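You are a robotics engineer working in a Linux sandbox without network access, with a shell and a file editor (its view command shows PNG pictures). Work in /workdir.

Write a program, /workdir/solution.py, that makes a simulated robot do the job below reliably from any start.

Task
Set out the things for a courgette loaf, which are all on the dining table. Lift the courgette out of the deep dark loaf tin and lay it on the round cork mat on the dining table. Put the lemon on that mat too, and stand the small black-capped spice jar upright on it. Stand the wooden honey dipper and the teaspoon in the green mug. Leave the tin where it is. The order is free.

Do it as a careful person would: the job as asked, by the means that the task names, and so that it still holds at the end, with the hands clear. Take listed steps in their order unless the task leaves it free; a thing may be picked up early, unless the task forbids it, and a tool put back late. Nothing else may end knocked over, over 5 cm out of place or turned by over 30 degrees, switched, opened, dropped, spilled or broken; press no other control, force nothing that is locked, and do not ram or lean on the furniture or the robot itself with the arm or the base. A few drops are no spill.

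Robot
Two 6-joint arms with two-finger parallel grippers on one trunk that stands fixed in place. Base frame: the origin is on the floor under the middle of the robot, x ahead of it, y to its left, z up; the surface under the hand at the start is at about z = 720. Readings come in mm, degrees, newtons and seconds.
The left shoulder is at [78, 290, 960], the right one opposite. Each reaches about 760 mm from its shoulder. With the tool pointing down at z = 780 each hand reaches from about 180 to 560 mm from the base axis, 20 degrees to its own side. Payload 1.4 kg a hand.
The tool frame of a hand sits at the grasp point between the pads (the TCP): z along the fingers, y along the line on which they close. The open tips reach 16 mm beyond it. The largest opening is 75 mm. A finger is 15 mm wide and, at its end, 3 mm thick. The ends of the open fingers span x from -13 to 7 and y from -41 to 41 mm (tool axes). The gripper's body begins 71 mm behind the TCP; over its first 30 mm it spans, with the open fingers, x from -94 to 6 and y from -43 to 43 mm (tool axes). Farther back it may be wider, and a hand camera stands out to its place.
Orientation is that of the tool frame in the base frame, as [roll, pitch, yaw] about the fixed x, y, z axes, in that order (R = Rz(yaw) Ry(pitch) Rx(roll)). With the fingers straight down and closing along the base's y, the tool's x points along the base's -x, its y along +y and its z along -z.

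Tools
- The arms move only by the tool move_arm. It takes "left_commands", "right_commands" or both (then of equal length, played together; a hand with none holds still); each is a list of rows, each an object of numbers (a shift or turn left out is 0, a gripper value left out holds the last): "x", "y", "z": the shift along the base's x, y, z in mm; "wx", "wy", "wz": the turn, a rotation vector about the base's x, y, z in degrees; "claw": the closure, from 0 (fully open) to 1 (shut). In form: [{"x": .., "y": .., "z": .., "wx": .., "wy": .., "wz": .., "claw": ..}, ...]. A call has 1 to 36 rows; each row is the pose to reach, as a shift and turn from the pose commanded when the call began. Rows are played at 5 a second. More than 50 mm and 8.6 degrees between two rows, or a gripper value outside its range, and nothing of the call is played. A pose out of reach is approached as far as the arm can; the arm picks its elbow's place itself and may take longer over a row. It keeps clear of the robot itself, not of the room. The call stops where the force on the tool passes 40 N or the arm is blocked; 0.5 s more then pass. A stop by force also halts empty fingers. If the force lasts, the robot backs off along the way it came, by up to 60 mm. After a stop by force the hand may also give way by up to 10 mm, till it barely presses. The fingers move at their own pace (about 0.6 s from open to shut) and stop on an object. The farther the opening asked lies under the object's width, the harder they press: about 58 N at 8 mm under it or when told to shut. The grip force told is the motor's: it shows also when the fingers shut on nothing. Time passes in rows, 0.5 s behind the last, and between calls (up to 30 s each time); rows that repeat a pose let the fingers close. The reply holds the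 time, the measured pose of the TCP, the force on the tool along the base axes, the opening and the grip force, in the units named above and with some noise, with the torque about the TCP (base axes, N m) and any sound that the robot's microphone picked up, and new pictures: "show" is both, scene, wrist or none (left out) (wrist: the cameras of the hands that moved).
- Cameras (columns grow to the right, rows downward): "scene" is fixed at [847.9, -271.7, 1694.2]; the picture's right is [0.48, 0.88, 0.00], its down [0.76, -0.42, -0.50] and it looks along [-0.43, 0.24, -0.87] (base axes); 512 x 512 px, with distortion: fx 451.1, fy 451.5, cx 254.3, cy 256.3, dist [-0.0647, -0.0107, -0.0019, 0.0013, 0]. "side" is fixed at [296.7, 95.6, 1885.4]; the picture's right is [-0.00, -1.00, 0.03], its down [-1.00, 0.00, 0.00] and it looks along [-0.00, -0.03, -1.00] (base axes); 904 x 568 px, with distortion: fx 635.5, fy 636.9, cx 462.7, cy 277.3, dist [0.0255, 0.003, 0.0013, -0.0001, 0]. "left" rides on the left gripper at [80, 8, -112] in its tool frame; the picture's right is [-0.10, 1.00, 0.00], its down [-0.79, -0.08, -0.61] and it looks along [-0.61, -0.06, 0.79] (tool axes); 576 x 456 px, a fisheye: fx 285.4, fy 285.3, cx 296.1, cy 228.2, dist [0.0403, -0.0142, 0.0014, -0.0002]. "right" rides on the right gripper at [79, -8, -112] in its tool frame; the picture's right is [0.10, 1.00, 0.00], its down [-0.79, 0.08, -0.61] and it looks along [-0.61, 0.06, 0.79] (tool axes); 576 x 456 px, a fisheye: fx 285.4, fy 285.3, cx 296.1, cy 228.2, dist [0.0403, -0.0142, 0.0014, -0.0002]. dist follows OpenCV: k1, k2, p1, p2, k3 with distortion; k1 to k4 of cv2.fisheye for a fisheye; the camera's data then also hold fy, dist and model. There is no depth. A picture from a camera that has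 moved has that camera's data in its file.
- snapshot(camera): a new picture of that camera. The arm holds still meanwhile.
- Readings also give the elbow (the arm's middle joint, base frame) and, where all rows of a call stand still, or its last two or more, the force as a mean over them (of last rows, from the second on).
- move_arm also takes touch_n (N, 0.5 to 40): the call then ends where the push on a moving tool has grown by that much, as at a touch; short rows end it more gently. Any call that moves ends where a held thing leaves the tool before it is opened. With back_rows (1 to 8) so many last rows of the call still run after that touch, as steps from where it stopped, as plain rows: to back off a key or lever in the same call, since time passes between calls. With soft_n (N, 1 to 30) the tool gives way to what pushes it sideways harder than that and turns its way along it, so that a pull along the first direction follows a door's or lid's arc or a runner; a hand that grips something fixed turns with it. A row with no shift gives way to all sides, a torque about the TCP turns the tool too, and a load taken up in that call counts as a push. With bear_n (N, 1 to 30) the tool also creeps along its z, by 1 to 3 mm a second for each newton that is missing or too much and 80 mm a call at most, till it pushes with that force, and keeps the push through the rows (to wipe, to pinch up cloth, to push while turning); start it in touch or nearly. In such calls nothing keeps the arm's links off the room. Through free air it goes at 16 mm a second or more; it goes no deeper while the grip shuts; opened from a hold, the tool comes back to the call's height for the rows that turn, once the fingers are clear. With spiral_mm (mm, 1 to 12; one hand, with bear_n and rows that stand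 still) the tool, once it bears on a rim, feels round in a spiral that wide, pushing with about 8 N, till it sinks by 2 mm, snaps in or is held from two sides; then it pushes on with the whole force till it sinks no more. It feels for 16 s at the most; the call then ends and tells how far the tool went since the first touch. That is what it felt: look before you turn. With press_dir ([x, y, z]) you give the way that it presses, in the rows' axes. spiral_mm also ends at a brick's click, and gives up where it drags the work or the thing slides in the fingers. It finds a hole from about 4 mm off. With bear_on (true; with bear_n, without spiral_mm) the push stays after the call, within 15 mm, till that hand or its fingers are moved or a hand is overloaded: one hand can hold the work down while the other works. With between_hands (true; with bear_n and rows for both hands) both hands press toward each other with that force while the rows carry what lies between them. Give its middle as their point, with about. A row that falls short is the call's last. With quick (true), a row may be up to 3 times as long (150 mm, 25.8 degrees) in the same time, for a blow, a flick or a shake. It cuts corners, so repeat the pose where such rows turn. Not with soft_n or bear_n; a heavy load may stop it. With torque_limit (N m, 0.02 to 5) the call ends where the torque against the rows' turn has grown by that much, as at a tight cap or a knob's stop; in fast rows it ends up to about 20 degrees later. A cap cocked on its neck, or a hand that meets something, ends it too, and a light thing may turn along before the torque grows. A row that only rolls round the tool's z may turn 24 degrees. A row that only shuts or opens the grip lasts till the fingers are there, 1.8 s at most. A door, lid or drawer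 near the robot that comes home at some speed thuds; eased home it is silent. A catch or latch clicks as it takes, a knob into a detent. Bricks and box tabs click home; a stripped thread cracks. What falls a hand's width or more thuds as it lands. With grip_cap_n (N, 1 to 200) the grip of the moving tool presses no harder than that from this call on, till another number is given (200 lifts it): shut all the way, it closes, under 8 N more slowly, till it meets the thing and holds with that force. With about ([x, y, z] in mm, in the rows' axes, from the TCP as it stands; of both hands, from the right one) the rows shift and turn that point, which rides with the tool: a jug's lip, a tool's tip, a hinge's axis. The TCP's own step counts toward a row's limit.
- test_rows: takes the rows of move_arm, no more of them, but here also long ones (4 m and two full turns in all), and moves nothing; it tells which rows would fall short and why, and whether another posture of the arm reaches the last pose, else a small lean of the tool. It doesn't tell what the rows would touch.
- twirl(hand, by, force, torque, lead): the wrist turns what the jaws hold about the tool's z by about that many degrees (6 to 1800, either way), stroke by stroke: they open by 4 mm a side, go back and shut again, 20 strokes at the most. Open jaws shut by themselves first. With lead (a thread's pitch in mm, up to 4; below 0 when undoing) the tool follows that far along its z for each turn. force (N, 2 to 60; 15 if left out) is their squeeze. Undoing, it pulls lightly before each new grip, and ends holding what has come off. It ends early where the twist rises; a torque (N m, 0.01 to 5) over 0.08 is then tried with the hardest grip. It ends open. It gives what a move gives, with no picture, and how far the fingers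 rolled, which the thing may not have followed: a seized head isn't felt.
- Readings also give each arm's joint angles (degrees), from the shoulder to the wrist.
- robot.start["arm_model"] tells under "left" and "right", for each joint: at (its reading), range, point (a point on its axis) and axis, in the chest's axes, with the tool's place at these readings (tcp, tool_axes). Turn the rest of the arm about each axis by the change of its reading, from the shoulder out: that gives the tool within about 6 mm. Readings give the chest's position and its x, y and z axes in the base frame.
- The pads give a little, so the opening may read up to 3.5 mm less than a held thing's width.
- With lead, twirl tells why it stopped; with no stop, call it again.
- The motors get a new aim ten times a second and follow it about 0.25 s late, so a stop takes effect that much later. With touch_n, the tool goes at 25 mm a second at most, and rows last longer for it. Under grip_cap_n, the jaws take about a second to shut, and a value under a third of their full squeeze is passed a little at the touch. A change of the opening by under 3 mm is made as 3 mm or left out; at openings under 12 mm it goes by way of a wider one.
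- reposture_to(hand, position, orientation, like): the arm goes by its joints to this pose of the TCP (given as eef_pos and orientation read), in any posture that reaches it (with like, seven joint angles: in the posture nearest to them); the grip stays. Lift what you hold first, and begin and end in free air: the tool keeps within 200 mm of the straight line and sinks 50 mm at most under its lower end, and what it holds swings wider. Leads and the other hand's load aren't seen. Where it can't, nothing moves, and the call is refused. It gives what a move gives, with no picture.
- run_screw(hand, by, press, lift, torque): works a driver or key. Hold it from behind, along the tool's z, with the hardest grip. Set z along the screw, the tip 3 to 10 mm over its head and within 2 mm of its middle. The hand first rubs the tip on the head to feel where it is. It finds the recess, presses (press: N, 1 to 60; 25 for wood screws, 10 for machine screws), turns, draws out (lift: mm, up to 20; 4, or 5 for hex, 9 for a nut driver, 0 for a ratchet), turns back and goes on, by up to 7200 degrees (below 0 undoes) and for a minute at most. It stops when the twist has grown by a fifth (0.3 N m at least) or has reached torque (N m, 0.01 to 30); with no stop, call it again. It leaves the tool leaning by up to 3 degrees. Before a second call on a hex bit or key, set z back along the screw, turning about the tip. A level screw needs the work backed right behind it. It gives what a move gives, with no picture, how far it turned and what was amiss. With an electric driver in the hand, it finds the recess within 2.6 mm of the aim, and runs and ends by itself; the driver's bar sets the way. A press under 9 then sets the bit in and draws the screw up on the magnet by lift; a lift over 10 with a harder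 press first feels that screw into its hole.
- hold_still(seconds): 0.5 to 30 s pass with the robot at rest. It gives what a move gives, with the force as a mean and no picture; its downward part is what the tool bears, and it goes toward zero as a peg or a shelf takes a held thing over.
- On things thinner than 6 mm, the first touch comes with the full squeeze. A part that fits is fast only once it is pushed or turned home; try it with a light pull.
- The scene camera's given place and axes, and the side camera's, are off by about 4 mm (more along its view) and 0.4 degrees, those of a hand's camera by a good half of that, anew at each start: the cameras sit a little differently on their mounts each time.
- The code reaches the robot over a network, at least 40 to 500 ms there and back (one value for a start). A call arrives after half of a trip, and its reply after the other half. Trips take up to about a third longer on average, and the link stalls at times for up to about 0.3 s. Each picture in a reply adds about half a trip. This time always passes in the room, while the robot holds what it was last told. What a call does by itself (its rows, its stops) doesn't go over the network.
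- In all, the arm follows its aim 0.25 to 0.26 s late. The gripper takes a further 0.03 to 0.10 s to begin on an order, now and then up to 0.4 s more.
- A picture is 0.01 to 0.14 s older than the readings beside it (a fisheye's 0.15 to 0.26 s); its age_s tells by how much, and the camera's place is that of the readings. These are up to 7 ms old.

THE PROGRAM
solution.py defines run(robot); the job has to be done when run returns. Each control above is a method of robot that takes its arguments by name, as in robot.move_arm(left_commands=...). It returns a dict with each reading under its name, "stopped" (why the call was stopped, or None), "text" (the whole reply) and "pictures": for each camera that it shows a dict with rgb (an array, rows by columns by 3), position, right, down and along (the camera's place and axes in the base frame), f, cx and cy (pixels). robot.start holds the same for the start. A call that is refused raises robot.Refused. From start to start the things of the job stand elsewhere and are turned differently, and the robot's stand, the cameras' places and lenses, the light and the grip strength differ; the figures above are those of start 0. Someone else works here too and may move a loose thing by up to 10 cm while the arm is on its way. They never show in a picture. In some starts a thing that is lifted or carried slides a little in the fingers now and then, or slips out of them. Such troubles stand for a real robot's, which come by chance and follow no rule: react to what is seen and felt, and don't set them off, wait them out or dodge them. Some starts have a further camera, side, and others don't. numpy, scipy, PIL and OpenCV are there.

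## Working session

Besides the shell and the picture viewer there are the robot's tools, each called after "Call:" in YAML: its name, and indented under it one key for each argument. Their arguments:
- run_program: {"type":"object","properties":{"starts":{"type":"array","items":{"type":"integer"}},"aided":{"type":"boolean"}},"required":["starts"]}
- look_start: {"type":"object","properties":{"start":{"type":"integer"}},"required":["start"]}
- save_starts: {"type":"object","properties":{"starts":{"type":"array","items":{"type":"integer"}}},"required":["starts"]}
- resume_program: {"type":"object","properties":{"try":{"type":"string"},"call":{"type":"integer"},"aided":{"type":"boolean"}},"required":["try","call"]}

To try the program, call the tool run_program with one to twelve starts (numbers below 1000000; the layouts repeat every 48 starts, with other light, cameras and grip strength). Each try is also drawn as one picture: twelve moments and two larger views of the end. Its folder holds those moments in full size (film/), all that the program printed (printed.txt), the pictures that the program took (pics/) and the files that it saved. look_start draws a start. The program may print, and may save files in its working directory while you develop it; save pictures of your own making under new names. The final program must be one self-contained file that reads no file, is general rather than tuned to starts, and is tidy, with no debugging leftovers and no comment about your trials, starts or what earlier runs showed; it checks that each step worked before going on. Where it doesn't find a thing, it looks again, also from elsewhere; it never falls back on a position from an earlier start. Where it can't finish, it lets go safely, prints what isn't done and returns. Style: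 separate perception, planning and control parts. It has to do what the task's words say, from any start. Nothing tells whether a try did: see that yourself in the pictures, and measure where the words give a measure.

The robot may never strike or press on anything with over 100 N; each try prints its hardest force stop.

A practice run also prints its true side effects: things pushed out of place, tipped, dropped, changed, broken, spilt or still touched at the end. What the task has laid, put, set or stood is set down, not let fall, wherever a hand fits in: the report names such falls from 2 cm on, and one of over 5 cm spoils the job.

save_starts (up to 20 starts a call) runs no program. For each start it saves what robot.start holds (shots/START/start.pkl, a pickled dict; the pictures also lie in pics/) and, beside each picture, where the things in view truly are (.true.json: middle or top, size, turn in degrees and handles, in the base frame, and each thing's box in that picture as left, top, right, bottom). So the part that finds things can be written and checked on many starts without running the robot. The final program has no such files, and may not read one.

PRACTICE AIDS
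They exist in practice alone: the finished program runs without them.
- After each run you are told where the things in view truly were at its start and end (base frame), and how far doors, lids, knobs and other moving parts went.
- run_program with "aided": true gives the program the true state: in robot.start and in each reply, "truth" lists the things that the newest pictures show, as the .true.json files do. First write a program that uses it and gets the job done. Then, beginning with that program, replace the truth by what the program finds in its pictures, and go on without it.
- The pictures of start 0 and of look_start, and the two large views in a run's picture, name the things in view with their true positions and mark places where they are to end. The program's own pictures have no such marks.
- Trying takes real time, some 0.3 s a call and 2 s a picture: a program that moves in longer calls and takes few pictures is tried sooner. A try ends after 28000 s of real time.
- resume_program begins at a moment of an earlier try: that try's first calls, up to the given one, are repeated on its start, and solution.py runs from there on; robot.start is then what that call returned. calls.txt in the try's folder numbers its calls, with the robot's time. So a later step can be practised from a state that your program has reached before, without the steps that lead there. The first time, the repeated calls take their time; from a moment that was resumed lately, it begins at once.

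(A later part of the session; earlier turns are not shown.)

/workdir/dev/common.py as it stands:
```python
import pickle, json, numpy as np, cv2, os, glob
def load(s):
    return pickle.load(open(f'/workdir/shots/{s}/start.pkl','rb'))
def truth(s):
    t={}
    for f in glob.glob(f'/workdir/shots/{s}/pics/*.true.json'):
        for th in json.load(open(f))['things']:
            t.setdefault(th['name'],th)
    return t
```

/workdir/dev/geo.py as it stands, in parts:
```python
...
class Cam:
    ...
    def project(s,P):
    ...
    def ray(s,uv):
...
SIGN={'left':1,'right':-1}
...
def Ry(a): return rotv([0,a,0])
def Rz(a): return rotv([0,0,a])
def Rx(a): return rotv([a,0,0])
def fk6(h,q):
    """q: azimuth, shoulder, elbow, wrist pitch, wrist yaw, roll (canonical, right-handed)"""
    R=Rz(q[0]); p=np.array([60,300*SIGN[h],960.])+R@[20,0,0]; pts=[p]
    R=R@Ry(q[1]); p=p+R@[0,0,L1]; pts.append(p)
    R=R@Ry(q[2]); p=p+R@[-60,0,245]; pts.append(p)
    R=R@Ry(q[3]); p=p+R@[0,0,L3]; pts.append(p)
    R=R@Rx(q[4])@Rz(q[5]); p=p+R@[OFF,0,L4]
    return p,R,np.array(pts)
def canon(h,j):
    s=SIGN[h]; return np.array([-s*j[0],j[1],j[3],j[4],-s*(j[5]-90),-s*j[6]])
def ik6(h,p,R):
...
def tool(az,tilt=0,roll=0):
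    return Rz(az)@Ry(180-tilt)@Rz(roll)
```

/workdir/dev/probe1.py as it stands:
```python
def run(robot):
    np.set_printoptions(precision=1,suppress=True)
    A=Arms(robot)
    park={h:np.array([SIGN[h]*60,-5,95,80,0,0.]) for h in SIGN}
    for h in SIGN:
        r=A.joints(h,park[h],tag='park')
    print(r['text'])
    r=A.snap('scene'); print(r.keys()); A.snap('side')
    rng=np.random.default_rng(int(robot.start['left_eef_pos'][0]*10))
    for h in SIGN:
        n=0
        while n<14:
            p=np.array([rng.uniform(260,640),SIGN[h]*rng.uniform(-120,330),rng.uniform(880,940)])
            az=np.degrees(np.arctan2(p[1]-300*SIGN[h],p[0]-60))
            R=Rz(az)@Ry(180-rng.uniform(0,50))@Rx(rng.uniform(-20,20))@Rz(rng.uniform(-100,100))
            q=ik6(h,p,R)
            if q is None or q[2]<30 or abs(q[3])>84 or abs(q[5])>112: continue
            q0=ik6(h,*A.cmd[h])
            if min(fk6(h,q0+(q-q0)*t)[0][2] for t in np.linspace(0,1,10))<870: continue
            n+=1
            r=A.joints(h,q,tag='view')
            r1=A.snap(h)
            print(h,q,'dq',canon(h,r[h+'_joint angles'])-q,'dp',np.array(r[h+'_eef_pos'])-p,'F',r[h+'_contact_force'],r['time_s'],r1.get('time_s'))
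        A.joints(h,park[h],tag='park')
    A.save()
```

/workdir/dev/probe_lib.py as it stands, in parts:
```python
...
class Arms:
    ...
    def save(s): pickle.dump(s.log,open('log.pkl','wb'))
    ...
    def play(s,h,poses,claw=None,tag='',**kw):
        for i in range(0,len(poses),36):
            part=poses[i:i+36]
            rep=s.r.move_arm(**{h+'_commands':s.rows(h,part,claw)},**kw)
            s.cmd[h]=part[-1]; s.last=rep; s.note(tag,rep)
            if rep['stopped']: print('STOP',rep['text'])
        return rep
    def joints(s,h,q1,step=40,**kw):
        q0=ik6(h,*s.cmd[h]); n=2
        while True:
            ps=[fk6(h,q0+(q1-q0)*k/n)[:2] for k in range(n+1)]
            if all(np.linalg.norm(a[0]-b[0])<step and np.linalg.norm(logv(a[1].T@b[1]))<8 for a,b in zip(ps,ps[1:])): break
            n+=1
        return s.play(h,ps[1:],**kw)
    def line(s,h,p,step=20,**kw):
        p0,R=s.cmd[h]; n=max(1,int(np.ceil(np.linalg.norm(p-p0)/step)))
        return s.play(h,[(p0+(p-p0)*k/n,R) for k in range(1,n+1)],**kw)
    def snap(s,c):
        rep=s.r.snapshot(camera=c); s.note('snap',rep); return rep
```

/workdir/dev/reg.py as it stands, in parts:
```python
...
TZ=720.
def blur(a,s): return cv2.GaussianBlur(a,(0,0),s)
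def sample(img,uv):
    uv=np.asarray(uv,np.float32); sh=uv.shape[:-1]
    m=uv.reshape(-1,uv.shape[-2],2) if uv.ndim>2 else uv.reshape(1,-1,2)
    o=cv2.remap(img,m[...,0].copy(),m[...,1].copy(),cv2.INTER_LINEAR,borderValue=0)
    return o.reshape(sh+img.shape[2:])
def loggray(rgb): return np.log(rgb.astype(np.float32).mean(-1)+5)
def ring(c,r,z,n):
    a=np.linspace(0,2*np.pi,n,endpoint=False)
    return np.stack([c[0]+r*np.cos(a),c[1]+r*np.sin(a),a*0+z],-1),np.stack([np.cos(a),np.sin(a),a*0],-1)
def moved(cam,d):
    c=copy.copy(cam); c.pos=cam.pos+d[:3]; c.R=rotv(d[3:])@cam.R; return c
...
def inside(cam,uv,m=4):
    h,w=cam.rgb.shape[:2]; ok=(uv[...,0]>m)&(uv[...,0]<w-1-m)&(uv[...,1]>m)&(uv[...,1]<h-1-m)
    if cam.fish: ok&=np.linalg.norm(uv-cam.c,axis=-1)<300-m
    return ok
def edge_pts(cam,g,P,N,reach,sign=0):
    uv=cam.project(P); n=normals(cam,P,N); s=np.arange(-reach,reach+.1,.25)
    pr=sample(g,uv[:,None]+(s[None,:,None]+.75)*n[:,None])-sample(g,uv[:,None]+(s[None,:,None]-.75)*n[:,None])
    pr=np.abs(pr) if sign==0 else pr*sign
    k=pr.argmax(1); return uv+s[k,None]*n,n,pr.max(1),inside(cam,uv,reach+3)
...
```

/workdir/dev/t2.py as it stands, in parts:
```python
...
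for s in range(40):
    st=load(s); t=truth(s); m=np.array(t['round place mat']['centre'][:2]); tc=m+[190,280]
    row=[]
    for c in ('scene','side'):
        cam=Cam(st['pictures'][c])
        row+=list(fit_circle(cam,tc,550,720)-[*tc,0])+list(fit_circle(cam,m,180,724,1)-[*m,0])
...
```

```bash
cd /workdir/dev; cat >> reg.py <<'EOF'

def marble_mask(rgb,on):
    """pixels that look like bare marble"""
    f=blur(rgb.astype(np.float32),1.0)+5; l=np.log(f); g=l.mean(-1)
    ch=np.stack([l[...,0]-l[...,1],l[...,2]-l[...,1]],-1)
    top=on&(g>np.percentile(g[on],50))
    w=np.median(ch[top],0); ref=np.median(g[top])
    strong=np.abs(blur(g,.7)-blur(g,2.))>.035
    m=on&(np.linalg.norm(ch-w,axis=-1)<.09)&(g>ref-.9)&~strong
    return cv2.erode(cv2.morphologyEx(m.astype(np.uint8),cv2.MORPH_OPEN,np.ones((5,5),np.uint8)),np.ones((3,3),np.uint8))>0
def bandpass(g,m,s1,s2):
    m=m.astype(np.float32)
    return (blur(g*m,s1)/(blur(m,s1)+1e-4)-blur(g*m,s2)/(blur(m,s2)+1e-4))*m
class TableMap:
    def __init__(s,cam,tc,tr,mc):
        s.cam=cam; s.tc=np.array(tc,float); s.tr=tr; s.mc=np.array(mc,float)
        s.g=loggray(cam.rgb); P,tab,mat=s.ground(cam)
        s.mask=(marble_mask(cam.rgb,tab)|mat).astype(np.float32)
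    def ground(s,cam):
        h,w=cam.rgb.shape[:2]; uv=np.stack(np.meshgrid(np.arange(w),np.arange(h)),-1).astype(float)
        d=cam.ray(uv); dz=np.minimum(d[...,2],-1e-3)[...,None]
        P=cam.pos+d*(TZ-cam.pos[2])/dz; Pm=cam.pos+d*(TZ+6-cam.pos[2])/dz
        rm=np.linalg.norm(Pm[...,:2]-s.mc,axis=-1); ok=inside(cam,uv)
        mat=(rm<160)&ok; tab=(np.linalg.norm(P[...,:2]-s.tc,axis=-1)<s.tr-10)&(rm>188)&ok
        P[mat]=Pm[mat]
        return P,tab,mat
def hand_mask(h):
    m=np.zeros((456,576),np.uint8)
    if h=='left': pts=[(222,188),(238,200),(238,345),(296,345),(296,310),(366,310),(360,176),(374,176),(415,245),(468,268),(492,315),(440,400),(440,456),(170,456),(115,315),(150,265)]
    else: pts=[(222,176),(228,188),(216,310),(292,312),(292,346),(352,346),(352,192),(368,186),(430,262),(472,316),(420,400),(420,456),(150,456),(96,315),(120,268),(172,245)]
    cv2.fillPoly(m,[np.array(pts)],1); return m>0
def register(M,cam0,h,dbg=None,prior=np.array([8,8,8,3,3,3.]),d0=None):
    g=loggray(cam0.rgb); gs=blur(g,.8); hm=hand_mask(h); d=np.zeros(6) if d0 is None else d0.copy()
    rng=np.random.default_rng(0)
    for it,reach in enumerate((36,8,4,4)):
        cam=moved(cam0,d); P,tab,mat=M.ground(cam)
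        uv=M.cam.project(P); pm=(sample(M.mask,uv)>.99)&(tab|mat)&(-(P-cam.pos)[...,2]>.3*np.linalg.norm(P-cam.pos,axis=-1))
        pg=sample(M.g,uv)
        chrom=np.log(blur(cam.rgb.astype(np.float32),1.5)+5); brown=(chrom[...,0]-chrom[...,2])
        wide=cv2.dilate((tab|mat).astype(np.uint8),np.ones((2*reach+1,)*2,np.uint8))>0
        om=marble_mask(cam.rgb,wide&~hm)
        bm=(brown-np.median(brown[om])>.15)&(brown-np.median(brown[om])<.6)&(cv2.dilate(mat.astype(np.uint8),np.ones((2*reach+1,)*2,np.uint8))>0)&~hm
        om|=cv2.erode(bm.astype(np.uint8),np.ones((9,9),np.uint8))>0
        a=bandpass(pg,pm,1.0,7); b=bandpass(g,om,1.5,7)
        a/=np.sqrt(blur(a*a,10)+.006**2); b/=np.sqrt(blur(b*b,10)+.006**2)
        r=16; pad=r+reach; A=np.pad(a,pad);B=np.pad(b,pad); X=[];S=[];U=[];W=[]
        for v in range(8,456,20):
            for u in range(8,576,20):
                if not pm[v,u] or hm[v,u]: continue
                T=A[v+pad-r:v+pad+r+1,u+pad-r:u+pad+r+1]
                if (T*T).mean()<.2: continue
                sc=cv2.matchTemplate(B[v:v+2*pad+1,u:u+2*pad+1],T,cv2.TM_CCORR)/T.size
                X.append(P[v,u]);S.append(sc);U.append((u,v))
                gy,gx=np.gradient(T); W.append(np.array([[(gx*gx).mean(),(gx*gy).mean()],[(gx*gy).mean(),(gy*gy).mean()]]))
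        X=np.array(X).reshape(-1,3);S=np.array(S);U=np.array(U,float).reshape(-1,2);W=np.array(W)
        E,N=ring(M.tc,M.tr,TZ,240); E2,N2=ring(M.mc,180,TZ+4,60)
        E=np.vstack([E,E2]);N=np.vstack([N,N2])
        q,n,w,ok=edge_pts(cam,gs,E,N,reach); e0=cam.project(E)
        ok=inside(cam,e0); ok[ok]&=~hm[e0[ok,1].astype(int),e0[ok,0].astype(int)]
        def jac(Q):
            return np.stack([(moved(cam0,d+np.eye(6)[k]*.01).project(Q)-cam.project(Q))/.01 for k in range(6)],-1)
        if it==0:
            ss=np.arange(-reach,reach+1.); e=e0[ok];nn=n[ok]
            pr=np.abs(sample(gs,e[:,None]+(ss[None,:,None]+1.5)*nn[:,None])-sample(gs,e[:,None]+(ss[None,:,None]-1.5)*nn[:,None]))
            pr=np.minimum(pr/.15,1)*.4; pr=cv2.GaussianBlur(pr,(7,1),1.5)
            Je=np.einsum('ni,nik->nk',nn,jac(E[ok])); Jx=jac(X) if len(X) else None
            mu=np.zeros(6);C=np.diag(prior**2)
            for k in range(8):
                D=rng.multivariate_normal(mu,C,6000 if k==0 else 1500)
                o=np.clip(np.rint(D@Je.T)+reach,0,2*reach).astype(int); val=pr[np.arange(len(pr)),o].sum(1)
                if Jx is not None:
                    o=np.clip(np.rint(np.einsum('nik,mk->mni',Jx,D))+reach,0,2*reach).astype(int)
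                    val=val+S[np.arange(len(S)),o[...,1],o[...,0]].sum(1)
                val-=.3*(((D+d)/prior)**2).sum(1)
                top=D[np.argsort(-val)[:60]]; mu=top[:15].mean(0); C=np.cov(top.T)*1.5
            d=d+top[0]; continue
        pk=[];good=[]
        for sc in S:
            j,i=np.unravel_index(sc.argmax(),sc.shape); g_=0<i<2*reach and 0<j<2*reach and sc.max()>.15
            if g_:
                i=i+(sc[j,i-1]-sc[j,i+1])/(2*(sc[j,i-1]-2*sc[j,i]+sc[j,i+1])-1e-9); i0=int(round(i))
                j=j+(sc[j-1,i0]-sc[j+1,i0])/(2*(sc[j-1,i0]-2*sc[j,i0]+sc[j+1,i0])-1e-9)
            pk.append((i-reach,j-reach));good.append(g_)
        good=np.array(good,bool);pk=np.array(pk).reshape(-1,2); ok&=w>.05
        Lw=np.array([np.linalg.cholesky(w_/np.trace(w_)*2+1e-6*np.eye(2)).T for w_ in W[good]]).reshape(-1,2,2) if len(S) else np.zeros((0,2,2))
        def res(x):
            c=moved(cam0,x)
            r1=np.einsum('nij,nj->ni',Lw,c.project(X[good])-U[good]-pk[good]).ravel()
            r2=((c.project(E[ok])-q[ok])*n[ok]).sum(-1)
            return np.concatenate([r1,r2,x/prior*.5])
        o=least_squares(res,d,loss='cauchy',f_scale=1.0); d=o.x
    rr=o.fun; n1=good.sum(); r1=np.linalg.norm(rr[:2*n1].reshape(-1,2),axis=1); r2=np.abs(rr[2*n1:-6])
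    H=o.jac.T@o.jac
    if dbg is not None:
        im=cam.rgb[:,:,::-1].copy(); c=moved(cam0,d)
        for p_,e_ in zip(U[good],r1): cv2.circle(im,tuple(p_.astype(int)),3,(0,255,0) if e_<1.5 else (0,0,255),-1)
        for p_ in c.project(E):
            if np.abs(p_).max()<1000: cv2.circle(im,tuple(np.rint(p_).astype(int)),1,(255,0,255),-1)
        dbg.append(im)
    return d,H,(int((r1<1.5).sum()),len(S),int((r2<1.5).sum()),len(r2))
EOF
cat > t3.py <<'EOF'
from common import *; from reg import *
import sys,time
np.set_printoptions(precision=1,suppress=True)
run=sys.argv[1]
L=pickle.load(open(f'../runs/{run}/log.pkl','rb'))
T={t['name']:t for t in L[0][2]['truth']}
m=np.array(T['round place mat']['centre'][:2]); tc=m+[219,230]
pics=[(i,c,p) for i,l in enumerate(L) if l[0]=='snap' for c,p in l[2]['pictures'].items()]
maps=[]
for k in (0,1):
    cam=Cam(pics[k][2]); g=blur(loggray(cam.rgb),.8); d=np.zeros(6)
    E,N=ring(tc,567,720,300);E2,N2=ring(m,180,724,100);E=np.vstack([E,E2]);N=np.vstack([N,N2])
    for reach in (10,4,2):
        q,n,w,ok=edge_pts(moved(cam,d),g,E,N,reach); ok&=w>.04
        d=least_squares(lambda x:np.concatenate([((moved(cam,x).project(E[ok])-q[ok])*n[ok]).sum(-1),x/[4,4,4,.4,.4,.4]*.5]),d,loss='cauchy',f_scale=reach/4).x
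    print(pics[k][1],d)
    maps.append(TableMap(moved(cam,d),tc,567,m))
dbg=[];out=[]
for i,c,p in pics[2:]:
    cam=Cam(p); t0=time.time()
    d,H,st=register(maps[0],cam,c,dbg); t1=time.time()-t0
    d2,H2,st2=register(maps[1],cam,c,d0=d)
    q=canon(c,L[i-1][2][c+'_joint angles'])
    print(c[0],q,d,st,np.sqrt(np.diag(np.linalg.inv(H))),d2-d,st2[0],'%.1f'%t1)
    out.append(dict(h=c,q=q,cmd=ik6(c,*L[i-1][1][c]),d=d,H=H,st=st,d2=d2,H2=H2,st2=st2,pos=cam.pos,R=cam.R,rep={k:v for k,v in L[i-1][2].items() if k!='pictures'}))
pickle.dump(out,open(f'reg_{run}.pkl','wb'))
ims=dbg[:6]+dbg[14:17]
cv2.imwrite('a.png',np.vstack([np.hstack(ims[i*3:i*3+3]) for i in range(3)]))
EOF
python3 t3.py 004_start1
```

```text
scene [ -6.5   4.2 -10.8   0.2   0.2  -0.3]
side [-2.8 -7.2 -3.4  0.1 -0.2  0.3]
l [ -1.   -1.7 134.6   1.6   5.7 -79.8] [-7.6  0.9  2.1  0.3 -0.2 -1.2] (64, 102, 75, 81) [0.4 0.7 0.9 0.1 0.1 0.1] [-1.2 -3.1 -1.2  0.1 -0.1  0.4] 93 0.6
l [-27.3  42.9  63.6  55.8  11.4  35.5] [ 0.5  0.7  0.8 -0.2 -0.7 -0.8] (77, 156, 115, 118) [0.4 0.4 0.5 0.1 0.  0.1] [-1.6 -1.8  0.1  0.  -0.   0.3] 97 0.7
l [-13.2  43.2  65.7  53.5   5.1 -67. ] [-6.1  1.8  2.  -0.2 -0.1 -1.3] (112, 181, 53, 61) [0.3 0.6 0.4 0.1 0.1 0.1] [-0.9 -3.1 -0.   0.  -0.   0.4] 139 0.7
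l [-22.8   1.3 129.1   1.3   8.8  32.6] [-1.4 -0.   1.4  0.3 -1.  -0.8] (31, 115, 145, 156) [0.9 0.9 0.6 0.1 0.  0.1] [-2.3 -1.8 -0.5 -0.  -0.   0.3] 40 0.6
l [  1.3   0.2 122.1  26.6  16.4  81.2] [-1.3 -1.7  2.4 -0.2 -1.1 -1. ] (92, 123, 139, 156) [0.3 0.3 0.5 0.  0.  0.1] [-2.8 -2.7 -0.4  0.  -0.   0.3] 122 0.6
l [ -6.8  15.  117.6  17.7  15.9 -69.2] [-6.2  3.2  2.8  0.1 -0.5 -1.2] (50, 130, 87, 87) [0.4 0.7 0.6 0.1 0.1 0.1] [-1.1 -3.6 -0.6  0.  -0.   0.4] 95 0.6
l [-50.2  19.9  94.3  47.3  -3.4 -17.7] [ 0.9  3.6  1.3 -0.  -0.1 -1.1] (52, 129, 108, 117) [0.5 0.7 0.9 0.1 0.1 0.1] [-2.6 -4.3 -1.5 -0.1 -0.1  0.5] 57 0.6
l [-55.5  14.1 125.7  -3.5  21.5  72.7] [ 1.1  0.3  1.6 -0.3 -0.9 -0.9] (44, 93, 67, 70) [0.7 0.6 0.9 0.1 0.1 0.1] [-1.4 -3.5 -0.5  0.  -0.1  0.3] 50 0.6
l [  7.6  -1.7 128.3  27.5   7.  -28.2] [-4.6  1.1  0.3 -0.  -0.7 -1.4] (41, 97, 102, 111) [0.5 0.6 1.  0.1 0.1 0.1] [-2.5 -3.8  1.3 -0.   0.1  0.3] 66 0.6
l [-11.6  20.   97.9  32.7 -17.6 -86.7] [-7.7  0.5  2.4 -0.2  0.4 -1.2] (92, 121, 48, 52) [0.5 0.7 0.7 0.1 0.1 0.1] [-1.3 -2.4 -0.6  0.  -0.1  0.3] 107 0.6
l [ 16.4  -4.9 129.1  27.7  10.  -56.2] [-6.9 -0.3  1.5 -0.  -0.5 -1.4] (61, 89, 73, 85) [0.4 0.8 1.  0.1 0.1 0.1] [-2.2 -3.8  0.3  0.   0.   0.3] 84 0.6
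l [-37.4  20.1  99.5  17.9   6.1  24.3] [ 0.5  1.8  1.1  0.2 -0.9 -1.1] (70, 146, 155, 157) [0.8 0.6 0.6 0.1 0.  0.1] [-2.3 -2.1  0.5  0.  -0.   0.4] 77 0.7
l [  3.  -16.5 138.1  13.5   7.   33.3] [-1.3  0.4  1.4  0.3 -0.9 -1.3] (67, 112, 164, 176) [0.5 0.5 0.6 0.  0.  0.1] [-3.1 -3.5  0.5  0.1 -0.   0.3] 85 0.6
l [-16.8  17.8 103.1  53.   -1.3  12.6] [-0.3  2.1  0.4 -0.6 -0.6 -1. ] (69, 126, 125, 138) [0.5 0.6 0.7 0.1 0.1 0.1] [-2.3 -3.9  0.5  0.1  0.1  0.3] 105 0.6
r [  4.8 -12.1 139.8  10.8 -17.4 -49.6] [ 4.6  0.5 -1.9 -3.4  1.6  1. ] (97, 171, 141, 148) [0.3 0.3 0.4 0.1 0.  0.1] [ 0.9 -2.8  0.3 -0.  -0.   0.3] 91 0.7
r [  9.2  18.8 110.6   4.1  18.1  38.7] [-0.5 -0.2 -4.6 -4.   3.3  0.7] (102, 149, 127, 128) [0.3 0.4 0.4 0.1 0.  0.1] [ 0.7 -2.3  0.   0.  -0.   0.3] 103 0.6
r [ 67.3  21.8  93.6  64.7  17.3 -54.2] [13.9  3.3  5.5 -4.7 -0.9  3. ] (65, 126, 43, 50) [1.3 0.9 0.6 0.1 0.2 0.1] [-1.  -3.5 -0.9  0.1 -0.1  0.3] 76 0.6
r [15.4 21.8 94.  32.1 -7.  30.5] [ 2.3 -1.5 -3.4 -4.1  1.4  1.7] (145, 214, 125, 133) [0.3 0.3 0.4 0.  0.1 0. ] [ 0.3 -2.5  0.1 -0.  -0.   0.3] 151 0.8
r [ 31.   28.3  81.5  50.8 -14.7 -48.3] [ 9.1 -3.2  3.2 -3.8  0.2  2.2] (57, 152, 56, 66) [0.6 0.5 0.5 0.1 0.1 0.1] [ 0.2 -1.8  0.3 -0.1 -0.1  0.3] 61 0.7
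r [ -4.6  -0.3 123.1  32.6  11.3  95.7] [  0.5   8.3 -10.1  -2.5   3.8   2.4] (138, 156, 95, 98) [0.4 0.5 0.4 0.1 0.1 0.1] [ 0.2 -2.7  0.1  0.1 -0.   0.4] 138 0.7
r [ 28.9  -1.5 129.6  11.3   4.6  36.4] [ 4.8 -5.5 -5.9 -5.   0.8  1.1] (92, 160, 150, 166) [0.3 0.4 0.5 0.  0.  0.1] [ 0.1 -2.9  0.  -0.  -0.   0.3] 91 0.7
r [ 27.6   5.4 111.1  62.1  -2.8 -69.1] [10.6  3.   4.5 -3.   1.   3.3] (112, 162, 66, 70) [0.8 0.6 0.4 0.1 0.1 0.1] [-0.1 -2.3  0.3 -0.1 -0.1  0.3] 109 0.7
r [ 0.8 58.2 34.6 57.4 -5.2 18.5] [-3.4  2.7 -5.6 -3.2  3.5  1.9] (148, 208, 97, 109) [0.2 0.3 0.4 0.  0.1 0. ] [ 1.1 -2.  -0.2  0.  -0.   0.4] 149 0.8
r [ 43.2  21.   95.3  54.4  15.9 -52.5] [10.6  2.9  5.7 -4.7  0.8  2.8] (117, 183, 67, 70) [0.6 0.6 0.4 0.1 0.1 0.1] [-0.4 -1.8  0.1 -0.1 -0.1  0.3] 126 0.7
r [-6.9 22.4 94.2 39.3 -1.2 80.6] [ 0.7  7.8 -8.2 -2.6  3.2  2.3] (182, 204, 91, 98) [0.3 0.6 0.4 0.1 0.1 0. ] [ 0.6 -2.9  0.5  0.1 -0.   0.3] 170 0.8
r [ 20.2  41.9  63.3  71.4   1.8 -40.5] [ 9.7  0.2  5.9 -2.8  1.9  3.1] (183, 239, 76, 87) [0.3 0.5 0.3 0.1 0.  0. ] [ 0.5 -1.8  0.4 -0.1 -0.   0.3] 186 0.8
r [ -3.  -23.  156.4   0.4  -2.4  83. ] [  4.4   6.3 -12.3  -3.4   2.9   0.9] (124, 160, 132, 140) [0.2 0.4 0.4 0.1 0.  0.1] [ 0.2 -3.3 -0.   0.1 -0.   0.3] 120 0.6
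r [-13.2 -30.7 153.4  19.4 -20.6 -39.8] [ 3.6  4.2 -2.7 -2.3  2.2  1.2] (89, 150, 201, 231) [0.2 0.3 0.4 0.  0.  0. ] [ 1.4 -3.2 -0.3 -0.  -0.   0.4] 88 0.6
```

View /workdir/dev/a.png

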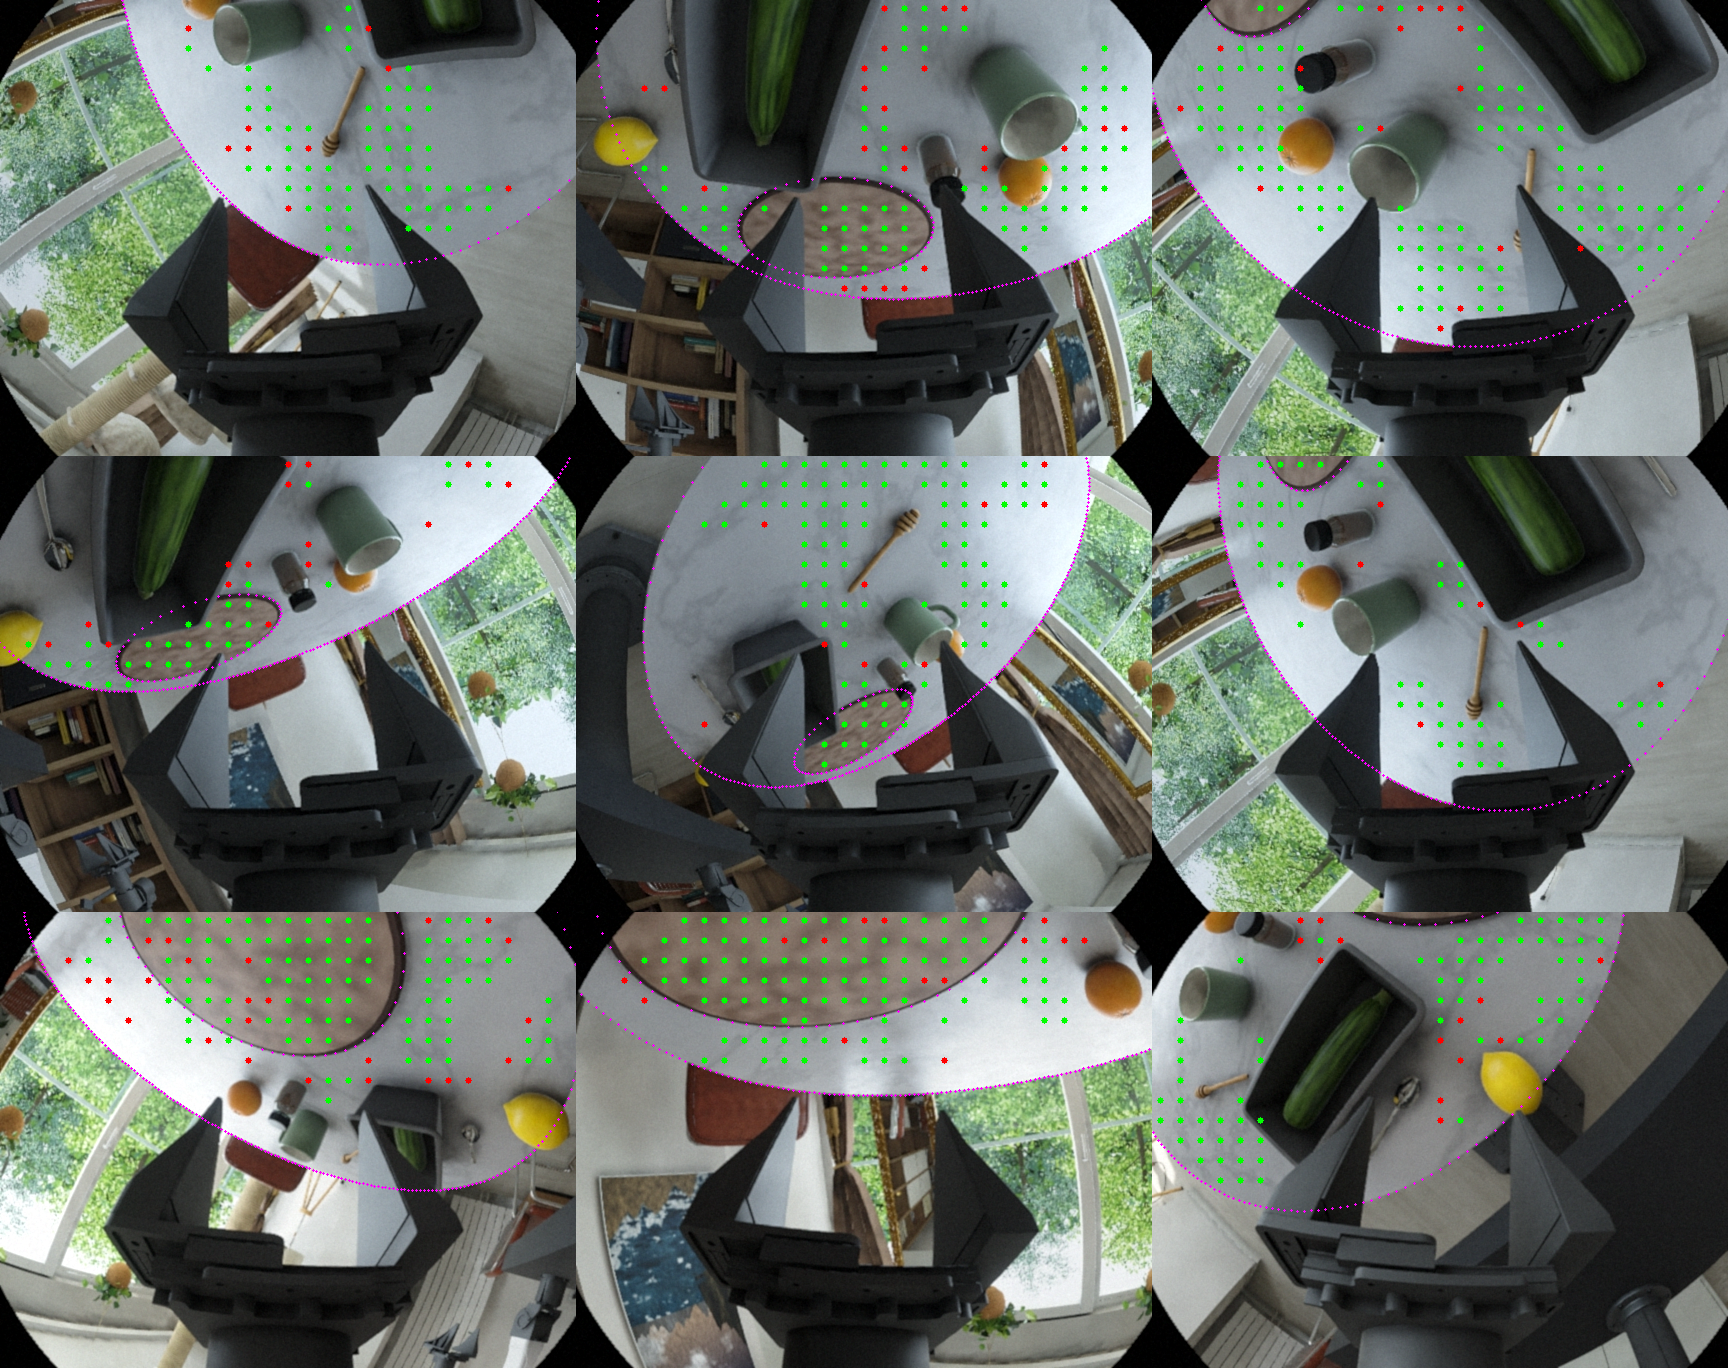

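```bash
cd /workdir/dev; cat > t4.py <<'EOF'
from common import *; from reg import *
import sys
np.set_printoptions(precision=2,suppress=True,linewidth=200)
def chain(h,q):
    R=Rz(q[0]); B=np.array([60,300*SIGN[h],960.]); p,Rt,pts=fk6(h,q); n=R[:,1]
    R4=R@Ry(q[1]+q[2]+q[3])
    return p,Rt,np.vstack([B,pts,pts[-1]]),np.array([[0,0,1],n,n,n,R4[:,0],Rt[:,2]])
def grav(h,q):
    p,Rt,P,A=chain(h,q)
    com=[(P[1]+P[2])/2,(P[2]+P[3])/2,(P[3]+P[4])/2,P[4]+Rt@[0,0,20],P[4]+Rt@[5,0,70]]; m=[1.4,1.0,.45,.4,.7]
    return np.array([sum(A[j]@np.cross(com[k]-P[j],[0,0,-9.81e-3*m[k]]) for k in range(max(j-1,0),5)) for j in range(6)])
def design(o,terms):
    h=o['h'];p,Rt,P,A=chain(h,o['q']); k=np.pi/180
    def tw(pt,ax): return np.concatenate([np.cross(ax,o['pos']-pt)*k,ax])
    J=np.array([tw(P[j],A[j]) for j in range(6)]).T
    cols=[];sig=[]
    if 'off' in terms: cols.append(J); sig+=[3]*6
    if 'cam' in terms: cols.append(np.block([[Rt,0*Rt],[0*Rt,Rt]])); sig+=[3]*3+[.3]*3
    if 'base' in terms: cols.append(np.array([np.r_[e,0,0,0] for e in np.eye(3)]+[tw(np.array([450,0,720]),e) for e in np.eye(3)]).T); sig+=[4,4,2,.2,.2,.4]
    if 'grav' in terms: cols.append(J*grav(h,o['q'])); sig+=[.5]*6
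    if 'gsign' in terms: cols.append(J*np.tanh(grav(h,o['q'])/.1)); sig+=[.5]*6
    if 'lag' in terms: cols.append(J*(o['cmd']-o['q'])); sig+=[.5]*6
    if 'gain' in terms: cols.append(J*(o['q']-[0,20,100,30,0,0])/50); sig+=[.5]*6
    if 'tool' in terms: cols.append(np.array([tw(p,Rt[:,i]) for i in range(3)]).T); sig+=[3]*3
    return np.hstack(cols),np.array(sig,float)
if __name__=='__main__':
  for run in sys.argv[1:]:
    D=pickle.load(open(f'reg_{run}.pkl','rb'))
    for h in SIGN:
        O=[o for o in D if o['h']==h]
        for terms in (('off','cam','base'),('off','cam','base','tool'),('off','cam','base','grav'),('off','cam','base','grav','tool'),('off','cam','base','grav','gain'),('off','cam','base','grav','gsign'),('off','cam','base','grav','lag')):
            w=1/np.array([.7,.7,.7,.1,.1,.1])
            X=[design(o,terms)[0] for o in O]; sig=design(O[0],terms)[1]; Y=[o['d'] for o in O]
            def fit(I):
                A=np.vstack([X[i]*w[:,None] for i in I]+[np.diag(1/sig)]); b=np.concatenate([Y[i]*w for i in I]+[0*sig])
                return np.linalg.lstsq(A,b,rcond=None)[0]
            r=np.array([Y[i]-X[i]@fit([j for j in range(len(O)) if j!=i]) for i in range(len(O))])
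            x=fit(range(len(O)))
            print(h[0],terms[3:],'loo',r.std(0),'\n     off',x[:6],'cam',x[6:12],'x',x[18:])
EOF
python3 t4.py 004_start1
```

```text
l () loo [1.04 0.91 0.98 0.14 0.11 0.17] 
     off [ 0.26 -0.21  0.72 -0.57  1.07  1.19] cam [-0.52  0.57 -2.09 -0.36  0.01 -0.01] x []
l ('tool',) loo [1.05 0.91 0.98 0.14 0.11 0.17] 
     off [ 0.27 -0.21  0.72 -0.58  1.08  1.09] cam [-0.45  1.26 -2.   -0.04 -0.02 -0.02] x [-0.33  0.03  0.12]
l ('grav',) loo [0.99 0.88 0.89 0.11 0.11 0.16] 
     off [ 0.23 -0.89  0.89 -0.34  1.01  1.21] cam [-0.52  0.53 -1.49 -0.36  0.01 -0.  ] x [-0.    0.06 -0.06  0.36  0.68  0.25]
l ('grav', 'tool') loo [0.99 0.88 0.89 0.11 0.11 0.16] 
     off [ 0.23 -0.89  0.88 -0.34  1.02  1.09] cam [-0.48  1.24 -1.42 -0.04 -0.   -0.02] x [ 0.    0.06 -0.06  0.36  0.69  0.25 -0.33  0.02  0.14]
l ('grav', 'gain') loo [0.68 0.79 0.88 0.09 0.1  0.14] 
     off [ 0.16 -0.44  0.41 -0.12  1.04  1.21] cam [-0.7   0.47 -1.49 -0.35 -0.05  0.  ] x [-0.    0.02  0.01  0.06  0.09 -0.08 -0.22  0.01 -0.2  -0.27 -0.43 -0.04]
l ('grav', 'gsign') loo [0.96 0.88 0.9  0.1  0.11 0.16] 
     off [ 0.24 -0.8   0.82 -0.57  1.04  1.2 ] cam [-0.46  0.53 -1.41 -0.36  0.   -0.  ] x [-0.    0.05 -0.06  0.32  0.07  0.04 -0.   -0.02  0.02  0.26  0.15  0.39]
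l ('grav', 'lag') loo [0.87 0.88 0.71 0.09 0.11 0.12] 
     off [ 0.22 -0.72  0.5  -0.31  1.02  1.24] cam [-0.52  0.66 -1.85 -0.39 -0.03 -0.  ] x [ 0.    0.06 -0.02  0.3   0.61  0.06 -0.43 -0.13 -0.08 -0.04 -0.24 -0.16]
r () loo [1.74 1.64 1.89 0.19 0.33 0.11] 
     off [ 0.    0.49 -0.23  3.3   1.89 -3.1 ] cam [ 1.53  1.34 -0.67  0.15  0.01 -0.06] x []
r ('tool',) loo [1.75 1.64 1.89 0.19 0.33 0.11] 
     off [ 0.    0.49 -0.23  3.3   1.89 -1.59] cam [ 1.51 -0.05 -0.68 -0.    0.02 -0.02] x [ 0.16 -0.01 -1.55]
r ('grav',) loo [1.57 1.35 1.73 0.17 0.33 0.13] 
     off [ 0.01 -0.61  0.72  3.84  2.   -3.05] cam [ 1.25  1.32 -0.33  0.02 -0.1  -0.06] x [-0.    0.1  -0.23  0.7   0.32  0.33]
r ('grav', 'tool') loo [1.58 1.35 1.73 0.17 0.33 0.13] 
     off [ 0.01 -0.61  0.71  3.84  2.   -1.49] cam [ 1.05  0.15 -0.47 -0.    0.01 -0.02] x [ 0.    0.1  -0.23  0.7   0.32  0.33  0.02 -0.11 -1.6 ]
r ('grav', 'gain') loo [1.49 1.12 1.59 0.16 0.26 0.11] 
     off [ 0.07  1.83  0.14  3.18  2.07 -3.12] cam [ 0.66  1.75 -1.92  0.02 -0.14 -0.07] x [-0.   -0.18 -0.05  0.84  0.11  0.06 -0.26  1.33 -0.36  0.17 -0.21 -0.03]
r ('grav', 'gsign') loo [1.56 1.35 1.74 0.18 0.33 0.11] 
     off [ 0.03 -0.58  0.89  3.89  2.03 -3.02] cam [ 1.31  1.28 -0.33  0.01 -0.1  -0.06] x [ 0.    0.1  -0.28  0.72 -0.2   0.07  0.   -0.02  0.02 -0.    0.12  0.72]
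r ('grav', 'lag') loo [1.67 1.2  1.59 0.14 0.31 0.08] 
     off [ 0.11 -0.83  0.95  3.74  2.03 -2.95] cam [ 0.99  1.21 -1.    0.03 -0.15 -0.06] x [-0.    0.13 -0.27  0.79 -0.05  0.08 -0.49 -0.37 -0.19  0.12 -0.27 -0.14]
```

```bash
cd /workdir/dev; cat > probe2.py <<'EOF'
def run(robot):
    np.set_printoptions(precision=1,suppress=True)
    A=Arms(robot)
    park={h:np.array([SIGN[h]*60,-5,95,80,0,0.]) for h in SIGN}
    for h in SIGN:
        r=A.joints(h,park[h],tag='park')
    A.snap('scene'); A.snap('side')
    h='right'
    A.joints(h,ik6(h,np.array([350,-300,860.]),tool(0,0,0)),tag='view')
    for c in (0,.25,.5,.75,1):
        r=A.play(h,[A.cmd[h]]*3,claw=c,tag='view'); print(c,r['right_gripper_width'],r['right_finger_force']); A.snap(h)
    A.line(h,np.array([350,-300,752.]),tag='view'); A.snap(h)
    for z in range(748,722,-2):
        r=A.line(h,np.array([350,-300,z*1.]),tag='view'); print(z,r['right_eef_pos'],r['right_orientation'],r['right_contact_force'],canon(h,r[h+'_joint angles']))
        if z in (740,730,724): A.snap(h)
    A.line(h,np.array([350,-300,770.]),tag='up')
    r=A.line(h,np.array([350,-300,720.]),tag='touch',touch_n=4,step=10); print(r['text'])
    r=robot.hold_still(seconds=.5); print(r['right_eef_pos'],r['right_contact_force'])
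    r=robot.move_arm(right_commands=[dict(z=40)]); print(r['right_eef_pos'],r['right_contact_force'])
    A.cmd[h]=(np.array(r['right_eef_pos']),A.cmd[h][1])
    A.line(h,np.array([350,-300,900.]),tag='up')
    Rl=Rx(-62)@tool(-90,0,0)
    A.joints('left',ik6('left',np.array([330,150,1040.]),Rl),tag='view')
    for roll,c in ((0,0),(45,0),(90,0),(135,0),(-45,0),(0,1),(90,1)):
        q=ik6(h,np.array([330,-110,880.]),tool(roll,0,0)); print(q)
        A.joints(h,q,tag='view',claw=c); A.snap(h); A.snap('left'); A.snap('scene')
    A.save()
EOF
cat geo.py probe_lib.py probe2.py > ../solution.py; python3 -c "
from geo import *
print(ik6('left',np.array([330,150,1040.]),Rx(-62)@tool(-90,0,0)))
for roll in (0,45,90,135,-45): print(ik6('right',np.array([330,-110,880.]),tool(roll,0,0)))"
```

```text
[ -5.0422478   -2.86198191 105.20035818  68.27564186  61.58580721
  79.3560831 ]
[3.11779454e+01 2.41462910e+01 9.82496723e+01 5.76040367e+01
 3.63253440e-15 3.11779454e+01]
[ 3.62905357e+01  2.55081627e+01  9.62573717e+01  5.82344656e+01
 -1.06249889e-15 -8.70946429e+00]
[ 4.09143832e+01  2.21474329e+01  1.01118610e+02  5.67339572e+01
 -5.30245061e-15 -4.90856168e+01]
[ 4.27871666e+01  1.56884313e+01  1.09919145e+02  5.43924240e+01
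 -7.01147689e-15 -9.22128334e+01]
[2.78191419e+01 1.87186825e+01 1.05881892e+02 5.53994251e+01
 6.70360339e-15 7.28191419e+01]
```

Call:
run_program:
  starts: [1]
  aided: true

```text
start 1: the program ran to its end; ended at 71 s after 67 calls; force stops 0; side effects: none; picture: runs/005_start1/film.png
truly, at the start (base frame, mm): courgette middle [420.0, 60.0, 747.0], turned -90.0 degrees; round place mat middle [560.0, -280.0, 723.0], turned -90.0 degrees; lemon middle [247.0, -62.0, 748.0], turned 176.0 degrees; jar of cinnamon middle [619.0, -17.0, 762.0], turned 71.0 degrees; honey dipper middle [585.0, 236.0, 732.0], turned 50.0 degrees; stoneware mug middle [659.0, 105.0, 764.0], turned 12.0 degrees; teaspoon middle [319.0, 78.0, 727.0], turned -83.0 degrees; loaf tin middle [420.0, 60.0, 755.0], turned -90.0 degrees
truly, at the end (base frame, mm): courgette middle [420.0, 60.0, 747.0], turned -90.0 degrees; round place mat middle [560.0, -280.0, 723.0], turned -90.0 degrees; lemon middle [247.0, -62.0, 748.0], turned 176.0 degrees; jar of cinnamon middle [619.0, -17.0, 762.0], turned 71.0 degrees; honey dipper middle [585.0, 236.0, 732.0], turned 50.0 degrees; stoneware mug middle [659.0, 105.0, 764.0], turned 12.0 degrees; teaspoon middle [319.0, 78.0, 727.0], turned -83.0 degrees; loaf tin middle [420.0, 60.0, 755.0], turned -90.0 degrees; orange middle [750.0, 0.0, 755.0], turned -90.0 degrees
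2]
728 [352.8, -299.8, 733.8] [179.7, 0.4, 180.0] [-2.4, -0.9, 3.8] [ -0.1  36.7 118.5  24.4  -0.3  -0.2]
726 [352.9, -299.9, 733.5] [179.7, 0.4, 180.0] [-3.7, -0.8, 6.0] [ -0.1  36.7 118.5  24.3  -0.3  -0.2]
724 [352.9, -299.9, 733.3] [179.7, 0.5, 180.0] [-3.8, -0.9, 8.4] [ -0.1  36.8 118.5  24.3  -0.3  -0.2]
STOP time_s: 36.4
left_eef_pos: [179.9, 509.2, 1036.8]
left_orientation: [179.6, 9.6, -120.3]
left_contact_force: [-0.3, -0.1, 0.2]
left_torque: [0.0, 0.0, -0.05]
left_gripper_width: 75.0
left_finger_force: 0.2
left_joint angles: [-59.9, -4.6, 0.0, 95.1, 79.9, 90.3, -0.2]
left_elbow: [59.1, 299.0, 1223.0]
right_eef_pos: [350.2, -300.1, 762.4]
right_orientation: [179.7, 0.1, -180.0]
right_contact_force: [1.5, 0.2, -1.3]
right_torque: [-0.04, 0.0, 0.03]
right_gripper_width: 0.0
right_finger_force: 43.4
right_joint angles: [-0.2, 31.8, 0.0, 118.1, 30.0, 89.7, -0.2]
right_elbow: [219.0, -300.1, 1184.0]
right joints allow a turn about the tool's z of: [120.0, -120.0]
chest position: [-0.0, 0.0, 959.9]
chest axes: [[1.0, 0.0, 0.0], [0.0, 1.0, 0.0], [0.0, 0.0, 1.0]]
stopped in row 2 (right hand): the force on the tool changed by as much as was asked; the commanded pose now lies on the row's line, as far along as the tool got
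time_s: 36.4
left_eef_pos: [179.9, 509.2, 1036.8]
left_orientation: [179.6, 9.6, -120.3]
left_contact_force: [-0.3, -0.1, 0.2]
left_torque: [0.0, 0.0, -0.05]
left_gripper_width: 75.0
left_finger_force: 0.2
left_joint angles: [-59.9, -4.6, 0.0, 95.1, 79.9, 90.3, -0.2]
left_elbow: [59.1, 299.0, 1223.0]
right_eef_pos: [350.2, -300.1, 762.4]
right_orientation: [179.7, 0.1, -180.0]
right_contact_force: [1.5, 0.2, -1.3]
right_torque: [-0.04, 0.0, 0.03]
right_gripper_width: 0.0
right_finger_force: 43.4
right_joint angles: [-0.2, 31.8, 0.0, 118.1, 30.0, 89.7, -0.2]
right_elbow: [219.0, -300.1, 1184.0]
right joints allow a turn about the tool's z of: [120.0, -120.0]
chest position: [-0.0, 0.0, 959.9]
chest axes: [[1.0, 0.0, 0.0], [0.0, 1.0, 0.0], [0.0, 0.0, 1.0]]
stopped in row 2 (right hand): the force on the tool changed by as much as was asked; the commanded pose now lies on the row's line, as far along as the tool got
[349.8, -299.9, 763.3] [1.3, -0.2, -0.5]
[346.2, -299.9, 800.8] [0.6, 0.0, -1.8]
[31.2 24.1 98.2 57.6  0.  31.2]
[36.3 25.5 96.3 58.2 -0.  -8.7]
[ 40.9  22.1 101.1  56.7  -0.  -49.1]
[ 42.8  15.7 109.9  54.4  -0.  -92.2]
[ 27.8  18.7 105.9  55.4   0.   72.8]
[31.2 24.1 98.2 57.6  0.  31.2]
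[ 40.9  22.1 101.1  56.7  -0.  -49.1]
```

```bash
cd /workdir/dev; head -19 ../runs/005_start1/printed.txt; python3 t3.py 005_start1 | cut -c1-130; python3 -c "
from common import *; from geo import *
L=pickle.load(open('../runs/005_start1/log.pkl','rb'))
ims=[l[2]['pictures']['right']['rgb'] for l in L if l[0]=='snap' and 'right' in l[2]['pictures']]
ims=[ims[0],ims[2],ims[4]]+[l[2]['pictures']['left']['rgb'] for l in L if l[0]=='snap' and 'left' in l[2]['pictures']][:6]
im=np.vstack([np.hstack(ims[i*3:i*3+3]) for i in range(3)])[:,:,::-1]
cv2.imwrite('a.png',(255*(im/255.)**.6).astype(np.uint8))
"
```

```text
0 75.0 0.1
0.25 56.0 0.0
0.5 38.1 0.1
0.75 19.0 0.1
1 0.0 43.6
748 [352.5, -299.9, 751.4] [179.7, 0.5, 180.0] [-0.4, -0.3, 1.7] [ -0.1  33.6 118.3  27.6  -0.3  -0.2]
746 [352.8, -300.1, 749.8] [179.7, 0.5, 180.0] [0.3, 0.2, 1.9] [ -0.2  33.9 118.3  27.4  -0.3  -0.2]
744 [352.4, -300.2, 747.4] [179.7, 0.5, 180.0] [-0.6, -0.2, 2.3] [ -0.2  34.3 118.4  26.8  -0.3  -0.2]
742 [351.7, -300.0, 745.0] [179.7, 0.3, 180.0] [-1.4, 0.0, 1.7] [ -0.2  34.7 118.4  26.6  -0.3  -0.2]
740 [352.1, -299.8, 743.1] [179.7, 0.3, 180.0] [-0.4, -0.7, 1.7] [ -0.1  35.1 118.5  26.2  -0.3  -0.2]
738 [352.9, -300.0, 741.4] [179.7, 0.5, 180.0] [-0.2, -0.3, 1.7] [ -0.1  35.3 118.5  25.7  -0.3  -0.2]
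736 [352.3, -299.8, 739.1] [179.7, 0.3, -180.0] [-0.7, -1.0, 1.6] [ -0.1  35.7 118.5  25.5  -0.3  -0.2]
734 [352.6, -300.0, 737.3] [179.7, 0.4, 180.0] [-0.4, -0.7, 1.3] [ -0.1  36.1 118.5  25.1  -0.3  -0.2]
732 [352.5, -299.8, 735.3] [179.7, 0.4, 180.0] [0.3, -0.4, 2.3] [ -0.1  36.5 118.5  24.7  -0.3  -0.2]
730 [352.7, -299.8, 734.0] [179.7, 0.4, 180.0] [-1.3, -0.5, 3.4] [ -0.1  36.7 118.5  24.4  -0.3  -0.2]
728 [352.8, -299.8, 733.8] [179.7, 0.4, 180.0] [-2.4, -0.9, 3.8] [ -0.1  36.7 118.5  24.4  -0.3  -0.2]
726 [352.9, -299.9, 733.5] [179.7, 0.4, 180.0] [-3.7, -0.8, 6.0] [ -0.1  36.7 118.5  24.3  -0.3  -0.2]
724 [352.9, -299.9, 733.3] [179.7, 0.5, 180.0] [-3.8, -0.9, 8.4] [ -0.1  36.8 118.5  24.3  -0.3  -0.2]
STOP time_s: 36.4
scene [ -6.7   4.  -11.    0.2   0.2  -0.3]
side [-2.8 -7.2 -3.4  0.1 -0.2  0.3]
r [ -0.1  18.7 109.9  51.   -0.3   0.2] [ 6.2  1.5  4.9 -1.6  2.4  3.2] (107, 178, 108, 112) [0.4 0.4 0.4 0.1 0.1 0.1] [ 0.7 -3.  
r [ -0.1  18.7 109.9  50.9  -0.3   0.1] [ 6.2  1.3  5.1 -1.6  2.4  3.2] (93, 177, 108, 113) [0.4 0.4 0.4 0.1 0.1 0.1] [ 0.8 -2.9 -
r [ -0.2  18.7 110.   50.9  -0.3   0.1] [ 6.2  1.7  4.8 -1.6  2.4  3.2] (79, 177, 109, 113) [0.4 0.4 0.4 0.1 0.1 0.1] [ 0.9 -3.1 -
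r [ -0.1  18.7 110.   50.9  -0.3  -0.1] [ 6.4  1.3  5.4 -1.6  2.5  3.2] (78, 177, 111, 116) [0.4 0.4 0.4 0.1 0.1 0.1] [ 0.8 -3.  -
r [ -0.1  18.8 110.   50.9  -0.3  -0.1] [ 6.4  1.1  5.4 -1.5  2.5  3.2] (82, 176, 112, 115) [0.4 0.4 0.4 0.1 0.1 0.1] [ 0.9 -2.9 -
r [ -0.1  32.9 118.1  28.3  -0.3  -0.1] [ 5.9  1.9  6.1 -1.7  2.4  3.2] (114, 196, 72, 94) [0.1 0.2 0.2 0.  0.1 0. ] [ 0.9 -3.2 -0
r [ -0.1  35.1 118.5  26.2  -0.3  -0.2] [ 5.7  1.3  6.1 -1.6  2.3  3.1] (111, 196, 61, 83) [0.2 0.2 0.2 0.1 0.1 0. ] [ 0.7 -3.4 -0
r [ -0.1  36.7 118.5  24.4  -0.3  -0.2] [ 5.8  2.   6.6 -1.7  2.5  3.2] (110, 191, 69, 85) [0.2 0.2 0.2 0.1 0.1 0. ] [ 0.9 -3.5 -0
r [ -0.1  36.8 118.5  24.3  -0.3  -0.2] [ 5.6  1.9  7.3 -1.7  2.5  3.2] (112, 192, 67, 83) [0.1 0.2 0.2 0.  0.1 0. ] [ 0.9 -3.4  0
r [30.6 24.3 97.  58.7 -0.7 30.4] [ 8.3 -3.4  2.8 -3.3  1.   3.3] (112, 188, 140, 148) [0.3 0.3 0.4 0.  0.1 0. ] [-0.6 -3.2 -0.7 -Traceback (most recent call last):
  File "/workdir/dev/t3.py", line 23, in <module>
    q=canon(c,L[i-1][2][c+'_joint angles'])
              ~~~~~~~~~^^^^^^^^^^^^^^^^^^^
KeyError: 'left_joint angles'
```

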